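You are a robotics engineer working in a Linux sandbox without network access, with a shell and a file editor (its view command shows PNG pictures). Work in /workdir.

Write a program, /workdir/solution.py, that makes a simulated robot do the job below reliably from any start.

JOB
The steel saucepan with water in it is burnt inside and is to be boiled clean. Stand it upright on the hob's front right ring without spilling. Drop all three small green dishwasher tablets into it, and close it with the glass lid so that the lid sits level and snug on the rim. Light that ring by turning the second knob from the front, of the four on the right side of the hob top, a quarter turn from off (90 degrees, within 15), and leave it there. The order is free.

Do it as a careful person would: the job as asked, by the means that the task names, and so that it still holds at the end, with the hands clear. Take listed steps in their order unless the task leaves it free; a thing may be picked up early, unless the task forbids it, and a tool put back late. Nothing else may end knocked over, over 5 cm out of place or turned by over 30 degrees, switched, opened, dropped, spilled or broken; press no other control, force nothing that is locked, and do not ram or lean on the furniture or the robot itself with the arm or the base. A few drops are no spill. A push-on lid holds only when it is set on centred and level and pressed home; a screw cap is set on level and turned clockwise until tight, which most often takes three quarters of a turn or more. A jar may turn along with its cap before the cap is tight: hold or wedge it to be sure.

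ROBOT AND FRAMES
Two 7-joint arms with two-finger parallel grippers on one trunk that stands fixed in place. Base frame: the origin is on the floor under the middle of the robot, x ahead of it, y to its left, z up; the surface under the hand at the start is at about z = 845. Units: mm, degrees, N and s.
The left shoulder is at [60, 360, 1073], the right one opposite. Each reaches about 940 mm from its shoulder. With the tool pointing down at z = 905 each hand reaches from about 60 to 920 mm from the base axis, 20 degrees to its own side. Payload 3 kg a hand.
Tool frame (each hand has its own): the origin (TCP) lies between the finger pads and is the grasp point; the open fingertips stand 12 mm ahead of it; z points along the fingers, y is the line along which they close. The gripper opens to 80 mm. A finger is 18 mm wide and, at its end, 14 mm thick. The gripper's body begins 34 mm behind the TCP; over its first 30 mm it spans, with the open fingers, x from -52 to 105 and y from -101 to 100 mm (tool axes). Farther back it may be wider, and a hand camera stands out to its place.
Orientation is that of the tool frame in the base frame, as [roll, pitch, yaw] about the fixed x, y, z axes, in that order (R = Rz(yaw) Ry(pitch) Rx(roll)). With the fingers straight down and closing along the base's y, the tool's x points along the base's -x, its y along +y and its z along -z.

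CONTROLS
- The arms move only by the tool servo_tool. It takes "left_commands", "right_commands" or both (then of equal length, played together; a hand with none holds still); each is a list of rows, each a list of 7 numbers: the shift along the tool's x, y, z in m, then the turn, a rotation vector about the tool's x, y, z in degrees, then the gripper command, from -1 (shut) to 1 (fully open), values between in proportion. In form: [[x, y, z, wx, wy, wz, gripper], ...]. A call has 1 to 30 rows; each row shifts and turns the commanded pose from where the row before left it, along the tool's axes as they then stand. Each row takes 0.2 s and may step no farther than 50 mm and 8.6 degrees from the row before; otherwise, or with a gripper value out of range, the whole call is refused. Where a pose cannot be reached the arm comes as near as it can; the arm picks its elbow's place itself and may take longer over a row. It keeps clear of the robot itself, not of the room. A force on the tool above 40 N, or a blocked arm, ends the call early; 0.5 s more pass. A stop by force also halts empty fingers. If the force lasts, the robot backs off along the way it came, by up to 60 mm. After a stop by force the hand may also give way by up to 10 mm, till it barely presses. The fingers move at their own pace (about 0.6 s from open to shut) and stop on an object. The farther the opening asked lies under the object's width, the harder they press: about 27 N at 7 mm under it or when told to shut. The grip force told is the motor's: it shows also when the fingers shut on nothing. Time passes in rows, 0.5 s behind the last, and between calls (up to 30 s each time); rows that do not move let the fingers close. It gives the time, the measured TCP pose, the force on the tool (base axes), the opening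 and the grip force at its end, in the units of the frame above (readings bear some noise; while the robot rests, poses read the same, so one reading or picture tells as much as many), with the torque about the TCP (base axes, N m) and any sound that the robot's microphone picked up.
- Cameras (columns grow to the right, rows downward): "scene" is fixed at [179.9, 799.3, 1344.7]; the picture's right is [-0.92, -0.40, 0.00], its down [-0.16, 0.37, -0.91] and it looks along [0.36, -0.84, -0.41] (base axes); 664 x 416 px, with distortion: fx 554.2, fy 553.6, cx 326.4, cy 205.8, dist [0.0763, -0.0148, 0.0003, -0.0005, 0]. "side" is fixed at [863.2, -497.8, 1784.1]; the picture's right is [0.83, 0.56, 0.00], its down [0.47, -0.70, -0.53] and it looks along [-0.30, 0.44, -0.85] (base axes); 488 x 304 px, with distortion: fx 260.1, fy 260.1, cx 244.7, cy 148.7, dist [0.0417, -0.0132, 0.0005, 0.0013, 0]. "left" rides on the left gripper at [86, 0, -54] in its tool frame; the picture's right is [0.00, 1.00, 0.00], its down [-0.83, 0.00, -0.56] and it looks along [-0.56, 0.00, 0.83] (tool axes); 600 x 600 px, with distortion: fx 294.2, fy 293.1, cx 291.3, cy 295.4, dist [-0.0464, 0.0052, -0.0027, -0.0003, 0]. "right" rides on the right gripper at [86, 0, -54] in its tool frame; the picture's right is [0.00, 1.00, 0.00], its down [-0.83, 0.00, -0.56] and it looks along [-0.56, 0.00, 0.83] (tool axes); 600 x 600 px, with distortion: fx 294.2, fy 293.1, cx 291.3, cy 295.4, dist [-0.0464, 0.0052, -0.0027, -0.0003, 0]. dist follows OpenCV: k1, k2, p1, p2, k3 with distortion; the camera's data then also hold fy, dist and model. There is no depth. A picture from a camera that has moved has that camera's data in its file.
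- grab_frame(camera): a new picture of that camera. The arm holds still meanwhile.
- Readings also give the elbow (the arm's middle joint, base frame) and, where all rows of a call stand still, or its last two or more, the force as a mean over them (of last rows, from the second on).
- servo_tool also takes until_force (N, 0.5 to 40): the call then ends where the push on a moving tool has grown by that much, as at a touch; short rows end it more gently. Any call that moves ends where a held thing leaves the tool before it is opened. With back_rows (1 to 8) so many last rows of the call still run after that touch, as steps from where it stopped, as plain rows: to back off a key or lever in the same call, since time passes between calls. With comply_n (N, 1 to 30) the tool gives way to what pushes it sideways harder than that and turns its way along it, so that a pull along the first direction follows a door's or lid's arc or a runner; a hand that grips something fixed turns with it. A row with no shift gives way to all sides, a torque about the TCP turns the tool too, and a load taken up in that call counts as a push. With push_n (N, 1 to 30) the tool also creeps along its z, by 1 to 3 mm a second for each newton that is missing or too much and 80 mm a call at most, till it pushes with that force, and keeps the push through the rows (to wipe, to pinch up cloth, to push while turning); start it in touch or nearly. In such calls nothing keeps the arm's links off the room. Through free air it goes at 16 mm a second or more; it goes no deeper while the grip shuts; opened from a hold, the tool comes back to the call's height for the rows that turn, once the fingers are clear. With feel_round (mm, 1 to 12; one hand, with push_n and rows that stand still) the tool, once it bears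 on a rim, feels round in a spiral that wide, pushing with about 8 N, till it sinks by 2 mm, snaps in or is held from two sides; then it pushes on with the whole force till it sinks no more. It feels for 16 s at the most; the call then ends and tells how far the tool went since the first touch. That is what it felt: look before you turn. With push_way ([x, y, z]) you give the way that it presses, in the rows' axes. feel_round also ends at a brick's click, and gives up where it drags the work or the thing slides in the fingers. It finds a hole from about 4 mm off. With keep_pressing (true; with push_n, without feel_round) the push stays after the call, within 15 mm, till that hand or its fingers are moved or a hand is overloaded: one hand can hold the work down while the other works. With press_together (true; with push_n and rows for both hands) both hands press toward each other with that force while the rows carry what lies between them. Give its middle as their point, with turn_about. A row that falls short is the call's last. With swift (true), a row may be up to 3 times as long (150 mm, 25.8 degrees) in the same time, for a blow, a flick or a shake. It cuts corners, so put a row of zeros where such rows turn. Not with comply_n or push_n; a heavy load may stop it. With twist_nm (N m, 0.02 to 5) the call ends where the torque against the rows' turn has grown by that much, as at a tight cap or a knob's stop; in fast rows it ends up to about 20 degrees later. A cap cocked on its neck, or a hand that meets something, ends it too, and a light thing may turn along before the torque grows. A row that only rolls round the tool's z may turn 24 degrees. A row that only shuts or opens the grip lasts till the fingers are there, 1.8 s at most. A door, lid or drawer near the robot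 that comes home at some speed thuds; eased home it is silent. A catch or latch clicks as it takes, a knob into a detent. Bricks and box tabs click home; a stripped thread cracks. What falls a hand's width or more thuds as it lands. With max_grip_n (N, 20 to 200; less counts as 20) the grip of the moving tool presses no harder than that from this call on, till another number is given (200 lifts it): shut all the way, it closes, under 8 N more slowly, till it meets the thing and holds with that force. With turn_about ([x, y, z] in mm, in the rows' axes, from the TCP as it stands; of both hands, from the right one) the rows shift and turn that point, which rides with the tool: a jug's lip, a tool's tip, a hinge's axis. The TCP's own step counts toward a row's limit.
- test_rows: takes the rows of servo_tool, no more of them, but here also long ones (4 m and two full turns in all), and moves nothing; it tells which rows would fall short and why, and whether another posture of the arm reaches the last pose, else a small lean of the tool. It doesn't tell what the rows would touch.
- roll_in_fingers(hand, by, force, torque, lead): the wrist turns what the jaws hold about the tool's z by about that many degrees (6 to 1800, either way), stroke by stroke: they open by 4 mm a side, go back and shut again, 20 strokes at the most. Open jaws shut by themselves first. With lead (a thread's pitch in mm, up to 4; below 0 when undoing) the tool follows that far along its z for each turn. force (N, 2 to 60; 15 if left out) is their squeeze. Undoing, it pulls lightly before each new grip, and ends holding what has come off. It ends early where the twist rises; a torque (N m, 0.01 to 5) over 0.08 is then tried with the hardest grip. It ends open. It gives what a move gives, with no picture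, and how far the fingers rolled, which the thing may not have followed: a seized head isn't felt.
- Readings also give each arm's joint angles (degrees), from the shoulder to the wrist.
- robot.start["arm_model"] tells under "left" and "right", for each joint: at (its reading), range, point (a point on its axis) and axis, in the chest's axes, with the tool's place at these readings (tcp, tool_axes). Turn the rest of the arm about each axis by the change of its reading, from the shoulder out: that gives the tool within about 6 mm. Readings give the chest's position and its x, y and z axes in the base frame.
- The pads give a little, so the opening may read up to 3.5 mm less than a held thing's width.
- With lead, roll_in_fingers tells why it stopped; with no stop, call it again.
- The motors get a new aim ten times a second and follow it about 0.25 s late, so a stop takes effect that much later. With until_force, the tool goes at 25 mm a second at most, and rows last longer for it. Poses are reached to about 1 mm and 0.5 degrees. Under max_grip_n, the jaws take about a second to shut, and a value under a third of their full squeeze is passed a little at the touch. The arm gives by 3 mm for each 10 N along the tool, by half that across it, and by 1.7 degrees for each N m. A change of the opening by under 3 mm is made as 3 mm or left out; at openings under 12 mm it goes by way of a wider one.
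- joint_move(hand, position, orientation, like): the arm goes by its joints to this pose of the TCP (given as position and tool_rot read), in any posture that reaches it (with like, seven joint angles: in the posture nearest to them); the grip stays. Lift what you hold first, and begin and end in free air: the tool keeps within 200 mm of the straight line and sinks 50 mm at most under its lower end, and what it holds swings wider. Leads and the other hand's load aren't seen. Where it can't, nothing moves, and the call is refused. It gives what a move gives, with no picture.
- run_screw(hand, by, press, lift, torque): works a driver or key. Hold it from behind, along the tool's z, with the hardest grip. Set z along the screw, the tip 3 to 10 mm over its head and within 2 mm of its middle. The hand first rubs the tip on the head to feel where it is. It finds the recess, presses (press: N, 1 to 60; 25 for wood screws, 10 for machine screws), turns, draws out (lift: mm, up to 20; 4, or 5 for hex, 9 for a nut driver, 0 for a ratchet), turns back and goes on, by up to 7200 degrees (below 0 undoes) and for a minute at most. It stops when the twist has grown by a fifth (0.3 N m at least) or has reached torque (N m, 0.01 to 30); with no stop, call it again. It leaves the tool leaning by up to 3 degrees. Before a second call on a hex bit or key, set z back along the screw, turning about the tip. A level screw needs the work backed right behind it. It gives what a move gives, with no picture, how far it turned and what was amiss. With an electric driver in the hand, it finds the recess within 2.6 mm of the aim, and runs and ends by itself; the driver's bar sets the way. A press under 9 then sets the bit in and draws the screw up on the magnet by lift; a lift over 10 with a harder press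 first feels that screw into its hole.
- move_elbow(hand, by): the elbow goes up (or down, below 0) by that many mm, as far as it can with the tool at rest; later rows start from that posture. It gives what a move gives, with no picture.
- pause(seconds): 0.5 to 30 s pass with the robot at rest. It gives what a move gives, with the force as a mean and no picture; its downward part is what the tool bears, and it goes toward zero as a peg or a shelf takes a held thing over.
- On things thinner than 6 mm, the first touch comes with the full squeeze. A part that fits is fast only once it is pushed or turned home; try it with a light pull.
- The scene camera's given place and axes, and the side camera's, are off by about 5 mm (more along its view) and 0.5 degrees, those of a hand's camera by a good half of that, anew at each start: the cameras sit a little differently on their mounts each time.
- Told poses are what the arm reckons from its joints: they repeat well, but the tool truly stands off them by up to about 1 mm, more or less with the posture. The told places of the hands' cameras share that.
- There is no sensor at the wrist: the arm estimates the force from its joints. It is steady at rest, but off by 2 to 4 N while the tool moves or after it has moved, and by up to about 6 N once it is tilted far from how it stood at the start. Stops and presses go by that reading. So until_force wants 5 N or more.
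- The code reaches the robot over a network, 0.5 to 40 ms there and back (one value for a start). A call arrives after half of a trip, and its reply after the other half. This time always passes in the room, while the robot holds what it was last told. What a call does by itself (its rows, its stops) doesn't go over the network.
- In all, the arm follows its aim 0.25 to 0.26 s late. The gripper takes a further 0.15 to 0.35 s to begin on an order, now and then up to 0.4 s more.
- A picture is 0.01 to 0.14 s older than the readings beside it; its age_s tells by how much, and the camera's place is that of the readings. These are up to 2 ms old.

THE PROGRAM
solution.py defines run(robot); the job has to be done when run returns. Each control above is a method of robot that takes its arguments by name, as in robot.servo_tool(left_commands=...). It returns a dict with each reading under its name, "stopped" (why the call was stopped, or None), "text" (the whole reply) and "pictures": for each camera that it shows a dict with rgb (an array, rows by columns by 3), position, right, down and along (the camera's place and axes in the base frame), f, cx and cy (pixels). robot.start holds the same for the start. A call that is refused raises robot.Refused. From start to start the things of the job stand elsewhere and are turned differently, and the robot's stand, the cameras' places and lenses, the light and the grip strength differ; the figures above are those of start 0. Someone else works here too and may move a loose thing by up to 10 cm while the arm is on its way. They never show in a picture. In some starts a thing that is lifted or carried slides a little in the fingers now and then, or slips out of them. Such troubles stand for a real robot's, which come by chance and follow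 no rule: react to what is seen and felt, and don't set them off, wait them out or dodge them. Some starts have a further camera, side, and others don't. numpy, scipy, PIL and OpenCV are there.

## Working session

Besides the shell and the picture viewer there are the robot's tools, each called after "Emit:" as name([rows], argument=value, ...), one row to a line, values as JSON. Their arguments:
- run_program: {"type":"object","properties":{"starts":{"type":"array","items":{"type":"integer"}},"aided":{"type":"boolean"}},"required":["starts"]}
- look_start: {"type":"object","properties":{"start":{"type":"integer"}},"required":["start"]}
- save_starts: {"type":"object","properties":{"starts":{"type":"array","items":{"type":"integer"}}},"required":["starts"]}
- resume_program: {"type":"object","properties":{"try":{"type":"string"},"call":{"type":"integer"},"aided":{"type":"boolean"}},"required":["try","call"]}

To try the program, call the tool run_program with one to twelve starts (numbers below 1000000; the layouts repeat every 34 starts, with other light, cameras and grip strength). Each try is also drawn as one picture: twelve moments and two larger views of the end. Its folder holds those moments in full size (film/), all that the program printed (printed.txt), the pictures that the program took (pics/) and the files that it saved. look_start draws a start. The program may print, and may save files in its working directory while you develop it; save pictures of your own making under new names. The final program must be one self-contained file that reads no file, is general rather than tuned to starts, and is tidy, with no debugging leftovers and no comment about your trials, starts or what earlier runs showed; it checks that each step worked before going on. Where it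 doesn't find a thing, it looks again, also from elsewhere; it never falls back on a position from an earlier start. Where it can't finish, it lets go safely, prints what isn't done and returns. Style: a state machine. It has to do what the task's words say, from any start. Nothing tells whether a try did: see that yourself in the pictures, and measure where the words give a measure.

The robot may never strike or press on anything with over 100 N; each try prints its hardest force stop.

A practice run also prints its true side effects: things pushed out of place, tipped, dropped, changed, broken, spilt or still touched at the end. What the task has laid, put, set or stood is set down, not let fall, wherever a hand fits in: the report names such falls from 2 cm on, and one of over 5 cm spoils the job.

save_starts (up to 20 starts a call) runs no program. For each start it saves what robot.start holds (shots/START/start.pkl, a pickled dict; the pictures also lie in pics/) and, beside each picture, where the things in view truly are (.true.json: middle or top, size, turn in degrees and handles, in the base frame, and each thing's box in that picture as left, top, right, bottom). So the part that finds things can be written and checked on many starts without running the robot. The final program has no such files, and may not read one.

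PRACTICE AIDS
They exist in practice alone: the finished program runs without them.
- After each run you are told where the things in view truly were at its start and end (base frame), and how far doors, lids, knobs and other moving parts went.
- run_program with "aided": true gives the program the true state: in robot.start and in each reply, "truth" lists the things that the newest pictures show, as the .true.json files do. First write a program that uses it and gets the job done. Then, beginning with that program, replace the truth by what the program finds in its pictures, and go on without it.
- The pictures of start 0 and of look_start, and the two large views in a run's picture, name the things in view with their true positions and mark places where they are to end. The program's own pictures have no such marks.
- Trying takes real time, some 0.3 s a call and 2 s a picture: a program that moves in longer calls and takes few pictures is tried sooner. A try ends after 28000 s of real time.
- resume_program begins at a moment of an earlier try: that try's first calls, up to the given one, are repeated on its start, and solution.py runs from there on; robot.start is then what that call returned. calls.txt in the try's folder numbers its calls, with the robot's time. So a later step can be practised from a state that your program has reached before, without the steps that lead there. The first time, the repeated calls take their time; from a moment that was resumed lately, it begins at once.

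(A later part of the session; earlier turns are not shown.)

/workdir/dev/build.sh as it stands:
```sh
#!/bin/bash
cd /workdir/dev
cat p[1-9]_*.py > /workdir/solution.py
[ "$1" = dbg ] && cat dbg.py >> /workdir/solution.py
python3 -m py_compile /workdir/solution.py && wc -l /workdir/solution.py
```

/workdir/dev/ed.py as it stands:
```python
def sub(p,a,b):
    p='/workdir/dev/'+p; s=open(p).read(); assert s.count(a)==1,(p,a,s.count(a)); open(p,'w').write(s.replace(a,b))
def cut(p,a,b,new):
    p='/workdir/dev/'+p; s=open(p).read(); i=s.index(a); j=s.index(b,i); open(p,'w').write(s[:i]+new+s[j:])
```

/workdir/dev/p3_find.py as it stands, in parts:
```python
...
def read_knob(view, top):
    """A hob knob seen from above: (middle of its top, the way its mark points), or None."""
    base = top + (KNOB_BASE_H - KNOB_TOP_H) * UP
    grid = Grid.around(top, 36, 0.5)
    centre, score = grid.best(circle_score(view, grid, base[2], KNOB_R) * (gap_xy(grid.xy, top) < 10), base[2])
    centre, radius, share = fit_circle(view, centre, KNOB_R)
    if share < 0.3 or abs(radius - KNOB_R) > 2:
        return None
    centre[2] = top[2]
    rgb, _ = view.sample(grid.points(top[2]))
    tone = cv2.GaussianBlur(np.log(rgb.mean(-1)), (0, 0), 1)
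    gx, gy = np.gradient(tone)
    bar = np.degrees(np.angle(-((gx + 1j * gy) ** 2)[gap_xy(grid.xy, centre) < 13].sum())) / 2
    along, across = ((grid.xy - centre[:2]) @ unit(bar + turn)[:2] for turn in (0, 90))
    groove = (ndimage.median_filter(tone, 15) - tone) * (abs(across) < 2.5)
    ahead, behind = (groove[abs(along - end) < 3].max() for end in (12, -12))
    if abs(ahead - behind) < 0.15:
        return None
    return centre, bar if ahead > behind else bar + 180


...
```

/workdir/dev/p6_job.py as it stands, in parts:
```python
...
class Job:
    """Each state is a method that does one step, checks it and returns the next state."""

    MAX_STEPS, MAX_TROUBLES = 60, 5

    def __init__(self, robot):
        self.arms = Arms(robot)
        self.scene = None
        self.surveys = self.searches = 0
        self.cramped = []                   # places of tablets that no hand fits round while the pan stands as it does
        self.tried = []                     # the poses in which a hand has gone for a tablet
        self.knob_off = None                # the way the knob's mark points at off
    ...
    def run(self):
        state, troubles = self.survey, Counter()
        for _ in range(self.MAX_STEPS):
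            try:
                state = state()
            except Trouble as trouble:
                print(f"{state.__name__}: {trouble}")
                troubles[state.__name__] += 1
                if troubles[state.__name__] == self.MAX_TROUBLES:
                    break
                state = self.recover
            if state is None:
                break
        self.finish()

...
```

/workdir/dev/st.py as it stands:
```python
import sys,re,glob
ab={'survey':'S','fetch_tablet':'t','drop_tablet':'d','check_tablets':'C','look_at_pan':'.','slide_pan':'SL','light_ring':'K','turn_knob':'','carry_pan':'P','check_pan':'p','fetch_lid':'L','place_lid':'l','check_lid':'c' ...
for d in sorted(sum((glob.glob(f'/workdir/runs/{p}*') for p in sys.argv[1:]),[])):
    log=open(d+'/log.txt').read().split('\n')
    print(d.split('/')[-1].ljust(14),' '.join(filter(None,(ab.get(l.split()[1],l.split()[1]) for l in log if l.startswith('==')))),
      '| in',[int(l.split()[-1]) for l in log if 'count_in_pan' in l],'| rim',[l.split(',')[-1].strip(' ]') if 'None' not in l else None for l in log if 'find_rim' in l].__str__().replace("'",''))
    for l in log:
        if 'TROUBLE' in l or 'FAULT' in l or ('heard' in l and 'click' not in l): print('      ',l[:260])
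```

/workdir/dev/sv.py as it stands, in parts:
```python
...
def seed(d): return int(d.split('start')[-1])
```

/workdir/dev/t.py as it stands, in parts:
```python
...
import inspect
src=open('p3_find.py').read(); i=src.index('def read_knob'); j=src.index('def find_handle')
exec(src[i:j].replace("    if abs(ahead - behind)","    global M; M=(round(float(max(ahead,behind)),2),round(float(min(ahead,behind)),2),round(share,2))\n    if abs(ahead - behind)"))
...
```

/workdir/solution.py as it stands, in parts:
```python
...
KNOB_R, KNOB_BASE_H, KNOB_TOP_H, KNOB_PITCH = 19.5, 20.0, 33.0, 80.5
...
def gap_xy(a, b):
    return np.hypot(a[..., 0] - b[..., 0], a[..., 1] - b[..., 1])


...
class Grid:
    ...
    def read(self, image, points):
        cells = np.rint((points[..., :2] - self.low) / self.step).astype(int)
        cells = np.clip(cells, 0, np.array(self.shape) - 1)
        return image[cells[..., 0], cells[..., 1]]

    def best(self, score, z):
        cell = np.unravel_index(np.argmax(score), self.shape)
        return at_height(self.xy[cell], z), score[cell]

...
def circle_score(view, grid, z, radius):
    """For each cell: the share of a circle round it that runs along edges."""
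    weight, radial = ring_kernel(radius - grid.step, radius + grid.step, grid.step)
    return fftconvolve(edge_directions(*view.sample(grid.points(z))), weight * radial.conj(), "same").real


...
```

```bash
cd /workdir; python3 dev/st.py 025_start8123 025_start9001 | cut -c1-200 | grep -v TROUBLE; for s in 8123 9001; do echo "#### $s"; awk '/== carry_pan/{p=1} /== (survey|check_pan)/{p=0} p' runs/025_start$s/log.txt | grep -vE "pic|find_rim|== look|gap 80|gap 79" | sed -E 's/ q \[[^]]*\]//; s/the commanded pose is now the measured one//' | cut -c1-190; done
```

```text
025_start8123  S t d t d t d C . K P . !R S P . !R S P . !R S P . p L l c F | in [0, 3, 3, 2, 3] | rim [0.5, 0.52, 0.5, 0.91, 0.78, 0.76, 0.77, 0.78, 0.81, 0.61]
025_start9001  S t d t d t d C . K P . !R S P . !R S P . p L l c F | in [0, 3, 3, 3] | rim [0.33, 0.52, 0.43, 0.84, 0.74, 0.72, 0.9, 0.82, 0.68]
#### 8123
== carry_pan 135.6
     Pan(rim=array([ 426.6, -281. ,  938. ]), yaw=np.float64(-97.5))
  71 r n6 t144.0 [401.0, -469.1, 973.1] [179.8, 0.0, -97.6] F [1.7, 0.2, 1.5] gap 56.1 
  72 r n5 t146.3 [402.2, -469.5, 927.8] [179.8, -0.1, -97.6] F [1.7, -0.5, 0.4] gap 56.1 
  73 l n18 t151.1 [439.1, -199.6, 966.9] [179.7, 19.8, 172.4] F [-1.0, 0.0, 0.8] gap 39.6 
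  74 l n5 t154.2 [435.8, -201.2, 921.8] [-179.9, 20.0, 172.5] F [0.3, -0.9, 1.7] gap 39.6 
  75 l n1 t155.3 [435.4, -201.0, 921.9] [-179.3, 20.0, 172.4] F [-1.4, 3.4, 1.1] gap 5.0 
  76 r n1 t156.9 [402.2, -469.5, 928.1] [179.9, -0.1, -97.6] F [0.6, 0.4, -0.7] gap 23.8 
  77 l n5 t158.4 [437.8, -201.5, 942.3] [-179.3, 20.0, 172.1] F [-1.5, -0.4, -3.9] gap 5.0 
  77 r n5 t158.4 [402.2, -469.8, 948.2] [179.9, 0.0, -98.0] F [2.6, -0.8, -4.6] gap 23.8 
  78 l n30 t160.2 [443.5, -184.8, 1022.6] [178.5, 19.8, 171.3] F [0.8, 0.4, -9.7] gap 11.2 stopped in row 7 (right hand): the held thing left the tool; 
  78 r n30 t160.2 [403.9, -453.5, 1028.5] [180.0, -0.1, -98.2] F [0.7, -0.5, -0.8] gap 0.0 stopped in row 7 (right hand): the held thing left the tool; 
  79 l n11 t162.9 [436.3, -199.7, 947.5] [179.8, 20.1, 172.4] F [0.8, 0.7, -6.1] gap 6.6 
  79 r n11 t162.9 [401.6, -469.3, 1013.4] [-179.9, -0.1, -97.7] F [-0.1, -2.2, 0.9] gap 0.0 
  80 l n9 t165.2 [437.2, -200.8, 925.2] [-178.5, 20.1, 172.8] F [1.3, 0.7, -5.3] gap 5.0 stopped in row 9 (left hand): the force on the tool changed by as much as was asked; the commanded po
  80 r n9 t165.2 [401.8, -469.2, 986.3] [-179.9, -0.1, -97.7] F [1.2, -1.7, 2.3] gap 0.0 stopped in row 9 (left hand): the force on the tool changed by as much as was asked; the commanded po
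   TROUBLE stopped in row 7 (right hand): the held thing left the tool; 
== recover 165.2
== free_hands 165.2
  81 l n1 t166.2 [437.5, -201.3, 924.8] [-179.8, 20.0, 172.4] F [1.1, 0.4, 0.9] gap 35.0 
  82 r n1 t167.6 [401.9, -469.0, 986.4] [-179.9, -0.1, -97.7] F [0.6, -1.2, 2.4] gap 30.0 
  83 l n4 t168.8 [437.4, -201.4, 1080.1] [-179.8, 19.9, 172.3] F [1.4, 0.2, 0.9] gap 35.0 
  84 r n3 t170.0 [400.9, -469.2, 1080.1] [-179.8, -0.1, -97.7] F [1.7, -1.4, 0.3] gap 30.0 
  85 l n17 t174.6 [440.6, 549.0, 1173.6] [-179.9, -0.1, 179.8] F [1.0, 1.3, 0.8] gap 35.0 
  86 r n12 t177.5 [439.5, -550.3, 1173.6] [179.9, 0.2, -180.0] F [0.3, -0.4, 0.8] gap 30.0 
== carry_pan 204.1
     Pan(rim=array([ 428. , -283.5,  938. ]), yaw=np.float64(-97.5))
  105 r n6 t218.0 [402.9, -471.2, 972.8] [179.8, 0.1, -97.3] F [1.6, -1.5, -0.1] gap 55.4 
  106 r n5 t220.3 [403.8, -471.9, 928.2] [179.9, 0.0, -97.3] F [0.3, -0.8, 0.9] gap 55.4 
  107 l n18 t225.2 [436.6, -203.2, 967.5] [-180.0, 19.9, 172.5] F [0.3, -0.6, 1.0] gap 39.9 
  108 l n5 t227.6 [439.5, -202.9, 921.9] [-180.0, 19.9, 172.4] F [0.4, 2.9, 1.6] gap 39.9 
  109 l n1 t228.9 [437.8, -203.6, 922.0] [-179.3, 19.9, 171.9] F [-1.8, -1.4, 0.4] gap 5.0 
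  110 r n1 t230.6 [404.3, -472.1, 928.6] [180.0, 0.0, -97.4] F [0.7, -0.7, 0.8] gap 23.8 
  111 l n4 t231.9 [438.8, -202.7, 939.6] [-179.3, 19.9, 171.5] F [-3.0, 0.0, -5.1] gap 5.0 
  111 r n4 t231.9 [403.3, -471.3, 946.0] [-180.0, 0.1, -97.7] F [1.9, 0.1, -4.5] gap 23.8 
  112 l n30 t233.3 [440.3, -201.1, 995.1] [179.0, 19.9, 171.9] F [0.6, 0.4, -8.2] gap 9.2 stopped in row 4 (right hand): the held thing left the tool; 
  112 r n30 t233.3 [402.4, -471.4, 1000.9] [180.0, 0.0, -97.5] F [1.7, -0.7, -0.3] gap 0.0 stopped in row 4 (right hand): the held thing left the tool; 
  113 l n9 t235.6 [437.9, -202.7, 947.1] [-179.9, 19.9, 172.5] F [1.6, 1.8, -5.1] gap 6.9 
  113 r n9 t235.6 [402.9, -471.3, 1013.2] [180.0, 0.0, -97.4] F [2.0, -1.8, 0.0] gap 0.0 
  114 l n9 t237.8 [438.3, -203.0, 924.6] [-178.7, 19.7, 172.7] F [1.1, 0.0, -3.5] gap 5.0 stopped in row 9 (left hand): the force on the tool changed by as much as was asked; the commanded p
  114 r n9 t237.8 [403.1, -471.9, 986.6] [180.0, 0.0, -97.4] F [0.6, 0.0, 0.9] gap 0.0 stopped in row 9 (left hand): the force on the tool changed by as much as was asked; the commanded pose
   TROUBLE stopped in row 4 (right hand): the held thing left the tool; 
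== recover 237.8
== free_hands 237.8
  115 l n1 t238.9 [439.0, -203.2, 924.1] [179.9, 20.0, 172.5] F [-0.2, 1.5, 1.2] gap 35.0 
  116 r n1 t240.1 [403.0, -472.0, 986.7] [180.0, 0.0, -97.5] F [0.8, -0.1, 0.7] gap 30.0 
  117 l n4 t242.1 [438.9, -204.0, 1080.2] [179.9, 19.9, 172.6] F [0.2, 0.4, -0.6] gap 35.0 
  118 r n3 t243.2 [402.4, -472.2, 1080.8] [-179.9, 0.0, -97.5] F [1.7, -0.6, 1.1] gap 30.0 
  119 l n18 t247.3 [438.3, 549.6, 1174.1] [-179.8, -0.2, 179.8] F [0.0, -0.2, 1.1] gap 35.0 
  120 r n11 t250.0 [440.3, -550.1, 1172.5] [179.7, 0.0, 179.9] F [-0.7, 0.2, -0.8] gap 30.0 
== carry_pan 273.5
     Pan(rim=array([ 429.8, -285.7,  938. ]), yaw=np.float64(-95.5))
  139 r n6 t291.9 [411.3, -474.2, 973.2] [180.0, 0.3, -95.3] F [0.0, -0.8, 1.6] gap 56.1 
  140 r n5 t294.2 [411.8, -474.6, 927.9] [180.0, 0.2, -95.3] F [1.8, -3.2, 1.5] gap 56.1 
  141 l n18 t299.0 [437.8, -204.5, 971.4] [-179.8, 20.0, 174.6] F [0.1, -0.2, 1.5] gap 39.9 
  142 l n5 t302.3 [437.7, -205.7, 922.0] [-179.8, 20.0, 174.6] F [0.2, 1.7, 2.4] gap 39.9 
  143 l n1 t303.4 [436.4, -206.7, 922.0] [-179.2, 20.0, 174.4] F [-1.9, 0.5, -0.3] gap 5.0 
  144 r n1 t305.2 [411.7, -474.7, 928.2] [180.0, 0.2, -95.3] F [1.2, -1.8, 0.8] gap 23.8 
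  145 l n4 t306.7 [438.3, -204.2, 940.9] [179.8, 20.2, 174.3] F [0.8, -0.4, -8.8] gap 5.9 stopped in row 4 (right hand): the held thing left the tool; 
  145 r n4 t306.7 [412.0, -475.2, 948.0] [180.0, 0.2, -95.3] F [-0.1, -2.2, -0.8] gap 0.0 stopped in row 4 (right hand): the held thing left the tool; 
  146 l n6 t308.4 [437.7, -204.6, 946.9] [179.7, 20.2, 174.2] F [0.1, 2.2, -9.4] gap 6.9 
  146 r n6 t308.4 [411.7, -475.2, 1012.5] [180.0, 0.2, -95.3] F [-0.6, -1.2, 1.6] gap 0.0 
  147 l n9 t310.7 [437.3, -205.2, 923.2] [-178.5, 20.1, 174.5] F [0.5, 0.7, -4.9] gap 5.0 stopped in row 9 (left hand): the force on the tool changed by as much as was asked; the commanded p
  147 r n9 t310.7 [411.8, -474.8, 986.5] [180.0, 0.2, -95.3] F [0.7, -1.5, 0.5] gap 0.0 stopped in row 9 (left hand): the force on the tool changed by as much as was asked; the commanded pos
   TROUBLE stopped in row 4 (right hand): the held thing left the tool; 
== recover 310.7
== free_hands 310.7
  148 l n1 t311.8 [437.6, -205.7, 922.4] [179.8, 20.2, 174.4] F [1.5, 0.8, -0.7] gap 35.0 
  149 r n1 t313.1 [411.6, -475.0, 986.5] [180.0, 0.2, -95.3] F [0.2, -0.8, 0.7] gap 30.0 
  150 l n4 t314.4 [436.8, -205.7, 1080.8] [179.8, 20.1, 174.4] F [1.0, 0.6, -0.7] gap 35.0 
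  151 r n3 t315.5 [410.8, -475.2, 1080.5] [180.0, 0.2, -95.3] F [1.6, -1.5, -0.3] gap 30.0 
  152 l n17 t320.2 [441.9, 549.4, 1175.2] [179.7, 0.3, 179.9] F [-0.4, -0.6, 1.1] gap 35.0 
  153 r n12 t323.1 [439.9, -550.1, 1171.8] [179.7, 0.3, -180.0] F [1.2, 0.3, 0.3] gap 30.0 
  154 r n0 t324.7 [440.4, -549.7, 1173.4] [179.9, 0.2, -179.8] F [0.4, -1.2, 1.2] gap 30.0 
== carry_pan 351.3
     Pan(rim=array([ 430.5, -288.6,  938. ]), yaw=np.float64(-95.0))
  173 r n6 t367.8 [412.1, -477.8, 974.2] [179.9, 0.1, -95.1] F [1.2, -0.1, 1.7] gap 56.1 
  174 r n5 t370.1 [414.7, -477.8, 927.2] [179.9, 0.0, -95.1] F [0.7, -0.5, 0.7] gap 56.1 
  175 l n18 t375.0 [438.2, -208.2, 969.4] [-179.5, 19.8, 175.3] F [0.6, 0.7, 0.4] gap 39.9 
  176 l n5 t377.4 [437.3, -207.7, 921.5] [-179.5, 19.8, 175.2] F [1.3, -0.1, 1.4] gap 39.9 
  177 l n1 t378.7 [436.5, -208.2, 922.4] [-179.0, 19.8, 174.9] F [-1.2, 0.5, 0.2] gap 5.0 
  178 r n1 t380.5 [414.8, -477.8, 927.5] [179.9, 0.0, -95.0] F [2.3, -0.7, 0.4] gap 23.8 
  179 l n5 t382.0 [437.4, -207.7, 940.3] [-178.8, 19.8, 174.6] F [-1.1, -2.0, -6.7] gap 5.0 
  179 r n5 t382.0 [413.9, -477.4, 946.4] [179.9, 0.0, -95.2] F [0.9, 1.1, -6.0] gap 23.8 
  180 l n30 t388.6 [560.4, 146.0, 1019.9] [-178.9, 19.9, 156.3] F [-4.0, -4.1, -3.9] gap 5.0 
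  180 r n30 t388.6 [454.5, -102.9, 1027.5] [179.9, -0.2, -113.7] F [4.7, 2.3, -5.2] gap 23.8 
  181 l n17 t393.2 [634.3, 361.5, 994.2] [-179.5, 19.9, 145.0] F [2.6, 3.4, -5.0] gap 5.0 
  181 r n17 t393.2 [482.0, 136.8, 1001.0] [180.0, -0.3, -125.1] F [-0.2, -4.5, -4.3] gap 23.8 
  182 l n9 t395.2 [634.3, 360.1, 973.2] [-179.8, 19.9, 144.5] F [1.7, 4.2, -3.9] gap 5.0 stopped in row 8 (left hand): the force on the tool changed by as much as was asked; the commanded po
  182 r n9 t395.2 [480.1, 136.9, 978.7] [180.0, -0.3, -125.4] F [1.1, -4.1, -3.4] gap 23.8 stopped in row 8 (left hand): the force on the tool changed by as much as was asked; the commanded 
  183 l n1 t396.4 [634.5, 359.2, 974.1] [-179.9, 20.0, 145.4] F [-0.6, 2.2, 0.6] gap 38.9 
  184 r n1 t397.9 [480.2, 137.6, 980.5] [179.9, -0.3, -125.5] F [1.2, -1.3, 0.9] gap 55.8 
  185 l n3 t399.0 [634.7, 360.4, 1083.4] [-179.9, 20.0, 145.5] F [1.2, -0.1, -0.7] gap 38.9 
  185 r n3 t399.0 [480.6, 138.0, 1089.4] [179.8, -0.2, -125.6] F [1.9, -0.9, 0.0] gap 55.8 
#### 9001
== carry_pan 137.1
     Pan(rim=array([ 551.5, -297.9,  938. ]), yaw=np.float64(-90.5))
  71 r n6 t147.2 [551.0, -487.1, 973.9] [-179.8, -0.2, -90.3] F [0.1, -0.5, -0.7] gap 55.4 
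  72 r n5 t149.5 [549.7, -488.6, 928.2] [-179.8, -0.2, -90.3] F [0.3, -1.6, 0.2] gap 55.4 
  73 l n19 t154.0 [550.9, -217.8, 966.3] [179.9, 19.9, 179.3] F [0.9, -0.9, -2.2] gap 39.6 
  74 l n5 t156.3 [552.6, -216.0, 922.5] [179.9, 19.9, 179.3] F [0.0, -1.1, -0.6] gap 39.6 
  75 l n1 t157.6 [551.9, -216.4, 922.8] [-179.6, 19.9, 178.9] F [-2.6, -0.7, -0.9] gap 5.4 
  76 r n1 t158.8 [549.9, -488.7, 928.6] [-179.8, -0.2, -90.3] F [1.4, -0.5, -1.0] gap 23.8 
  77 l n4 t160.1 [553.6, -215.1, 938.8] [-179.9, 19.9, 178.9] F [-0.9, 1.9, -7.3] gap 10.1 
  77 r n4 t160.1 [549.9, -488.9, 946.3] [-179.8, -0.2, -90.2] F [0.7, -5.0, -4.7] gap 23.8 
  78 l n2 t161.0 [552.9, -215.2, 947.7] [180.0, 19.9, 178.8] F [-0.2, 4.9, -6.1] gap 10.1 
  78 r n2 t161.0 [549.9, -489.4, 953.2] [-179.7, -0.1, -90.2] F [0.6, -6.5, -4.5] gap 23.8 
  79 l n9 t162.9 [552.5, -218.2, 935.2] [-179.5, 20.0, 178.6] F [-1.1, 2.3, -3.2] gap 9.7 stopped in row 7 (left hand): the force on the tool changed by as much as was asked; the commanded p
  79 r n9 t162.9 [550.2, -492.0, 935.0] [-180.0, -0.2, -90.3] F [1.4, -2.1, -6.0] gap 23.8 stopped in row 7 (left hand): the force on the tool changed by as much as was asked; the commanded 
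   TROUBLE the left hand does not hold the pan's rim: its fingers are 10 mm apart
== recover 162.9
== free_hands 162.9
  80 l n1 t164.1 [550.7, -219.1, 935.4] [-179.9, 19.9, 179.5] F [1.5, -0.9, -2.3] gap 39.6 
  81 r n1 t165.2 [550.3, -491.6, 936.4] [-179.8, -0.2, -90.3] F [-0.1, -0.5, -0.8] gap 53.6 
  82 l n4 t166.5 [551.2, -218.9, 1080.7] [-179.9, 19.9, 179.4] F [-0.4, 0.0, -2.5] gap 39.6 
  83 r n4 t168.6 [549.8, -490.8, 1078.9] [-179.8, -0.2, -90.3] F [-1.2, -0.6, -0.1] gap 53.6 
  84 l n17 t173.3 [441.0, 549.1, 1173.1] [-179.9, 0.0, 179.8] F [1.7, 0.1, -2.2] gap 39.6 
  85 r n13 t176.5 [439.9, -549.6, 1173.4] [-179.6, 0.3, 179.9] F [-1.4, -1.4, -0.9] gap 53.6 
== carry_pan 202.4
     Pan(rim=array([ 549.8, -300.7,  938. ]), yaw=np.float64(-90.5))
  104 r n6 t216.5 [549.0, -490.0, 973.6] [-179.7, -0.2, -90.6] F [0.5, -0.8, -1.2] gap 55.8 
  105 r n5 t218.8 [548.4, -491.4, 927.9] [-179.7, -0.1, -90.6] F [0.5, -0.6, -0.3] gap 55.8 
  106 l n19 t223.3 [550.6, -220.5, 968.9] [-179.9, 19.9, 179.6] F [1.7, -1.9, -0.7] gap 39.6 
  107 l n5 t225.7 [551.2, -219.1, 922.4] [-179.9, 19.9, 179.5] F [0.0, -0.2, -0.9] gap 39.6 
  108 l n1 t226.8 [550.7, -219.3, 921.9] [-179.5, 20.2, 179.1] F [-2.4, 0.5, -1.5] gap 5.4 
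  109 r n1 t228.4 [548.5, -491.0, 928.3] [-179.6, -0.2, -90.6] F [-0.3, -0.4, -0.7] gap 23.8 
  110 l n5 t230.0 [550.9, -219.4, 941.5] [-179.5, 20.2, 179.1] F [-1.5, 2.7, -9.0] gap 5.4 
  110 r n5 t230.0 [548.4, -490.9, 947.4] [-179.7, 0.0, -90.6] F [1.8, -2.7, -5.6] gap 23.8 
  111 l n30 t231.8 [551.2, -215.9, 1022.4] [180.0, 20.2, 179.5] F [1.2, -0.2, 0.0] gap 0.0 stopped in row 7 (left hand): the held thing left the tool; 
  111 r n30 t231.8 [547.0, -486.4, 1028.4] [-179.7, -0.2, -90.6] F [0.4, 0.3, -4.9] gap 23.8 stopped in row 7 (left hand): the held thing left the tool; 
  112 l n10 t234.4 [550.5, -220.2, 1007.0] [180.0, 20.2, 179.5] F [-0.8, -1.4, -0.8] gap 0.0 
  112 r n10 t234.4 [548.5, -490.8, 953.4] [-179.7, -0.1, -90.5] F [0.6, -2.3, -2.2] gap 23.8 
  113 l n9 t236.8 [550.5, -219.2, 977.4] [179.9, 20.2, 179.5] F [1.4, -1.4, -1.4] gap 0.0 stopped in row 9 (right hand): the force on the tool changed by as much as was asked; the commanded 
  113 r n9 t236.8 [548.5, -491.4, 928.7] [-179.8, 0.0, -90.5] F [-2.1, -1.1, 1.7] gap 23.8 stopped in row 9 (right hand): the force on the tool changed by as much as was asked; the commanded
   TROUBLE stopped in row 7 (left hand): the held thing left the tool; 
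== recover 236.8
== free_hands 236.8
  114 l n1 t238.1 [550.6, -219.3, 977.3] [179.9, 20.2, 179.5] F [1.4, -1.3, -1.5] gap 29.9 
  115 r n1 t239.2 [548.2, -490.5, 927.8] [-179.8, 0.0, -90.5] F [-0.4, -1.0, 0.0] gap 53.6 
  116 l n3 t240.5 [551.0, -218.7, 1079.9] [180.0, 20.2, 179.5] F [-0.5, 0.0, -0.8] gap 29.9 
  117 r n4 t241.8 [547.6, -490.6, 1080.7] [-179.9, 0.1, -90.5] F [0.8, -0.4, 0.3] gap 53.6 
  118 l n19 t246.9 [440.7, 548.8, 1173.4] [179.9, -0.1, 179.9] F [1.8, 1.3, -0.4] gap 29.9 
  119 r n12 t249.8 [440.0, -549.9, 1172.7] [-179.8, 0.3, 179.9] F [0.8, -0.1, -1.0] gap 53.6 
== carry_pan 276.8
     Pan(rim=array([ 550.5, -300.5,  938. ]), yaw=np.float64(-90.5))
  138 r n6 t291.6 [548.6, -490.4, 972.5] [179.9, 0.2, -90.4] F [0.0, -0.2, -0.3] gap 55.8 
  139 r n5 t293.9 [549.1, -490.2, 927.9] [179.8, 0.1, -90.4] F [0.1, -0.4, -0.5] gap 55.8 
  140 l n19 t298.3 [550.2, -220.2, 969.4] [-179.7, 20.2, 179.5] F [0.8, -2.3, -1.6] gap 40.0 
  141 l n5 t300.7 [551.8, -219.4, 921.7] [-179.7, 20.2, 179.5] F [1.6, -0.3, 0.2] gap 40.0 
  142 l n1 t301.8 [551.8, -219.4, 921.8] [-179.3, 20.2, 179.0] F [-1.4, 0.8, -0.2] gap 5.8 
  143 r n1 t303.5 [548.8, -489.8, 928.3] [179.9, 0.1, -90.4] F [0.1, -0.2, 1.4] gap 23.8 
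  144 l n5 t305.0 [551.3, -219.8, 941.7] [-179.3, 20.3, 179.0] F [-0.2, -1.0, -7.4] gap 5.4 
  144 r n5 t305.0 [548.9, -490.1, 948.1] [179.9, 0.1, -90.2] F [1.7, 1.1, -4.7] gap 23.8 
  145 l n30 t311.6 [581.0, 124.1, 1022.0] [-179.5, 20.1, 156.3] F [-2.4, -3.3, -5.6] gap 5.4 
  145 r n30 t311.6 [475.5, -125.5, 1027.3] [-179.9, 0.2, -112.8] F [2.0, 0.8, -4.7] gap 23.8 
  146 l n16 t315.3 [595.2, 315.5, 994.1] [-179.4, 20.0, 143.3] F [-2.9, -2.5, -5.2] gap 5.4 
  146 r n16 t315.3 [435.8, 96.1, 1000.8] [-180.0, 0.2, -125.9] F [3.4, 0.8, -4.9] gap 23.8 
  147 l n9 t317.5 [595.7, 315.6, 971.3] [-179.5, 20.0, 143.1] F [-0.3, 0.4, -5.3] gap 5.4 stopped in row 8 (left hand): the force on the tool changed by as much as was asked; the commanded p
  147 r n9 t317.5 [435.9, 95.8, 976.9] [-180.0, 0.2, -125.6] F [0.8, -0.4, -4.5] gap 23.8 stopped in row 8 (left hand): the force on the tool changed by as much as was asked; the commanded p
  148 l n1 t318.8 [595.8, 315.4, 971.4] [-180.0, 20.3, 144.0] F [0.6, 0.0, 0.1] gap 39.2 
  149 r n1 t319.9 [435.2, 96.0, 977.6] [179.9, 0.1, -125.8] F [0.1, -0.6, -0.4] gap 55.8 
  150 l n3 t321.2 [595.2, 315.8, 1082.0] [-180.0, 20.3, 144.0] F [0.5, -1.3, -1.4] gap 39.2 
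  150 r n3 t321.2 [434.2, 95.7, 1087.8] [179.9, 0.1, -125.8] F [0.8, -0.6, -0.5] gap 55.8 
```

```bash
cd /workdir; ls runs/025_start9001 runs/025_start9001/film; sed -n 75,80p runs/025_start9001/calls.txt | cut -c1-250; grep -h -E "left the tool" runs/01[4-9]*/log.txt runs/02[45]*/log.txt | grep -v TROUBLE | grep "gap 0.0" | sed -E 's/ q \[[^]]*\]//' | cut -c1-110
```

```text
runs/025_start9001:
calls.txt
film
film.png
log.txt
pics
printed.txt
solution.py

runs/025_start9001/film:
00_0s.png
01_19s.png
02_64s.png
03_83s.png
04_100s.png
05_122s.png
06_154s.png
07_186s.png
08_226s.png
09_269s.png
10_321s.png
11_361s.png
75 157.6 s servo_tool
76 158.8 s servo_tool
77 160.1 s servo_tool
78 161.0 s servo_tool
79 162.9 s servo_tool
80 164.1 s servo_tool
  77 r n30 t160.3 [595.2, -367.2, 1030.0] [-180.0, 0.1, -91.7] F [-3.7, -1.1, 2.2] gap 0.0 ez 1388 stopped in 
  78 r n30 t160.2 [403.9, -453.5, 1028.5] [180.0, -0.1, -98.2] F [0.7, -0.5, -0.8] gap 0.0 stopped in row 7 (r
  112 r n30 t233.3 [402.4, -471.4, 1000.9] [180.0, 0.0, -97.5] F [1.7, -0.7, -0.3] gap 0.0 stopped in row 4 (r
  145 r n4 t306.7 [412.0, -475.2, 948.0] [180.0, 0.2, -95.3] F [-0.1, -2.2, -0.8] gap 0.0 stopped in row 4 (ri
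  111 l n30 t231.8 [551.2, -215.9, 1022.4] [180.0, 20.2, 179.5] F [1.2, -0.2, 0.0] gap 0.0 stopped in row 7 (l
```

View /workdir/runs/025_start9001/film.png

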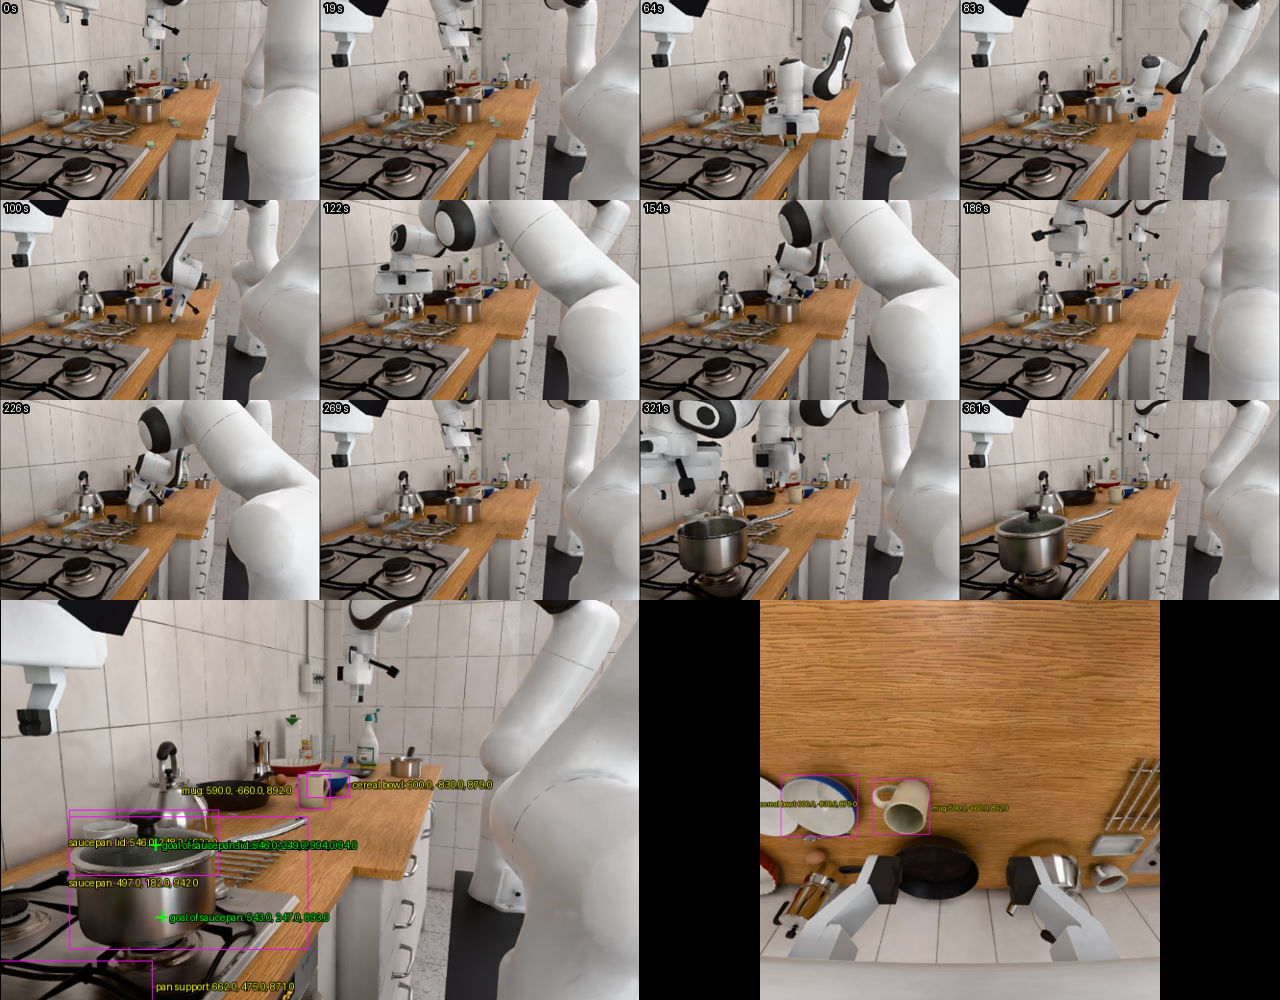

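```bash
cd /workdir/dev; python3 - <<'EOF'
from ed import *
sub('p6_job.py','MAX_STEPS, MAX_TROUBLES = 60, 5','MAX_STEPS, MAX_TROUBLES = 90, 8')
sub('p6_job.py','''            except Trouble as trouble:
                print(f"{state.__name__}: {trouble}")
''','''            except (Trouble, ValueError) as trouble:    # a ValueError is a fit that had nothing to go by
                print(f"{state.__name__}: {trouble}")
''')
EOF
./build.sh; awk 'length>120{print FILENAME": "FNR": "length}' ../solution.py; python3 - <<'EOF'
import ast,re,builtins
src=open('/workdir/solution.py').read(); tree=ast.parse(src)
for f in ast.walk(tree):
    if isinstance(f,ast.FunctionDef):
        st={n.id for n in ast.walk(f) if isinstance(n,ast.Name) and isinstance(n.ctx,ast.Store)}|{a.arg for a in f.args.args}
        ld={n.id for n in ast.walk(f) if isinstance(n,ast.Name) and isinstance(n.ctx,ast.Load)}
        if st-ld-{'_','self'}: print(f.name,st-ld)
names={n.id for n in ast.walk(tree) if isinstance(n,ast.Name) and isinstance(n.ctx,ast.Load)}
for n in tree.body:
    if isinstance(n,(ast.Import,ast.ImportFrom)):
        for a in n.names:
            if (a.asname or a.name) not in names: print('unused import',a.name)
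    if isinstance(n,ast.Assign):
        for t in ast.walk(n.targets[0]):
            if isinstance(t,ast.Name) and t.id not in names: print('unused',t.id)
attrs=[n for n in ast.walk(tree) if isinstance(n,ast.Attribute)]
print('write-only attrs',{n.attr for n in attrs if isinstance(n.ctx,ast.Store)}-{n.attr for n in attrs if isinstance(n.ctx,ast.Load)})
print([l for l in src.split('\n') if re.search(r'open\(|truth|start \d|trial|debug|TODO|pickle',l)])
EOF
grep -n "print(" ../solution.py; grep -n "#" ../solution.py | cut -c1-150
```

```text
1331 /workdir/solution.py
read_knob {'score', '_'}
write-only attrs set()
[]
972:                print(f"{state.__name__}: {trouble}")
1323:            print(f"finish: {trouble}")
1327:        print("Not done: " + ", ".join(missing) if missing else "The job is done.")
19:CRUISE_LOW = WORKTOP + 150          # at this z a hand clears the pan on the worktop,
20:CRUISE_HIGH = WORKTOP + 235         # and at this one the pan on the hob
25:TABLET_GRIP = 27.5, 18.5            # the fingers' gap on a tablet, whichever way they hold it: middle and spread
27:LID_GRIP = 43.0                     # the lid knob's middle above the lid's steel band
28:LID_REST = 32.0                     # that band while the lid lies on its trivet
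29:LID_SEAT = 5.0                      # that band above the rim while the lid is on
31:BURNER_ASIDE = 173.0                # from the foremost knob to the front right burner
34:ELBOW_UP = [-12, -25, -12, 129, -5, 76, -22]     # the joint angles of a parked arm
76:# ---------------------------------------------------------------- pictures
82:        self.error = np.zeros(6)    # shift (mm) and turn (degrees) in its own axes
333:# ------------------------------------------------------------ finding things
337:    rim: np.ndarray                 # the middle of the rim
338:    yaw: float                      # the way the handle points
359:    yaw: float                      # the way its long side runs
360:    green: bool                     # False if it shows its white underside
365:    ring: np.ndarray                # the front right ring, on top of the pan support
366:    knobs: np.ndarray               # the tops of the four knobs, from the front
367:    yaw: float                      # the way from its front to its back
536:# -------------------------------------------------------------------- arms
575:        self.axes = self.measured_axes      # as commanded: the rows of a move count from these
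577:        self.took_from = None               # the pose in which it took what it holds
751:# ---------------------------------------------------------------- planning
948:# ----------------------------------------------------------- state machine
959:        self.cramped = []                   # places of tablets that no hand fits round while the pan stands as it does
960:        self.tried = []                     # the poses in which a hand has gone for a tablet
961:        self.knob_off = None                # the way the knob's mark points at off
971:            except (Trouble, ValueError) as trouble:    # a ValueError is a fit that had nothing to go by
981:    # ---- looking and choosing
1058:    # ---- tablets
1118:    # ---- pan
1188:    # ---- knob
1218:    # ---- lid
1292:    # ---- endings
```

```bash
cd /workdir/dev; python3 - <<'EOF'
from ed import *
sub('p3_find.py','''    centre, score = grid.best(circle_score(view, grid, base[2], KNOB_R) * (gap_xy(grid.xy, top) < 10), base[2])
''','''    centre, _ = grid.best(circle_score(view, grid, base[2], KNOB_R) * (gap_xy(grid.xy, top) < 10), base[2])
''')
import random
random.seed(5)
L=list(range(34)); random.shuffle(L)
S=[l+34*random.randrange(400,29000) for l in L]
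print(S[:12],S[12:23],S[23:],sep='\n')
EOF
./build.sh; md5sum ../solution.py
```

```text
[15581, 984444, 19537, 246955, 875494, 253669, 198389, 985583, 199080, 335905, 363020, 235182]
[614352, 768792, 710734, 241740, 215998, 783043, 232951, 440550, 346487, 37619, 416001]
[475833, 198497, 175947, 307516, 86163, 383340, 349330, 924282, 685509, 666626, 17356]
1331 /workdir/solution.py
cd708a64ffb8c0c85e21e410eb950e58  ../solution.py
```

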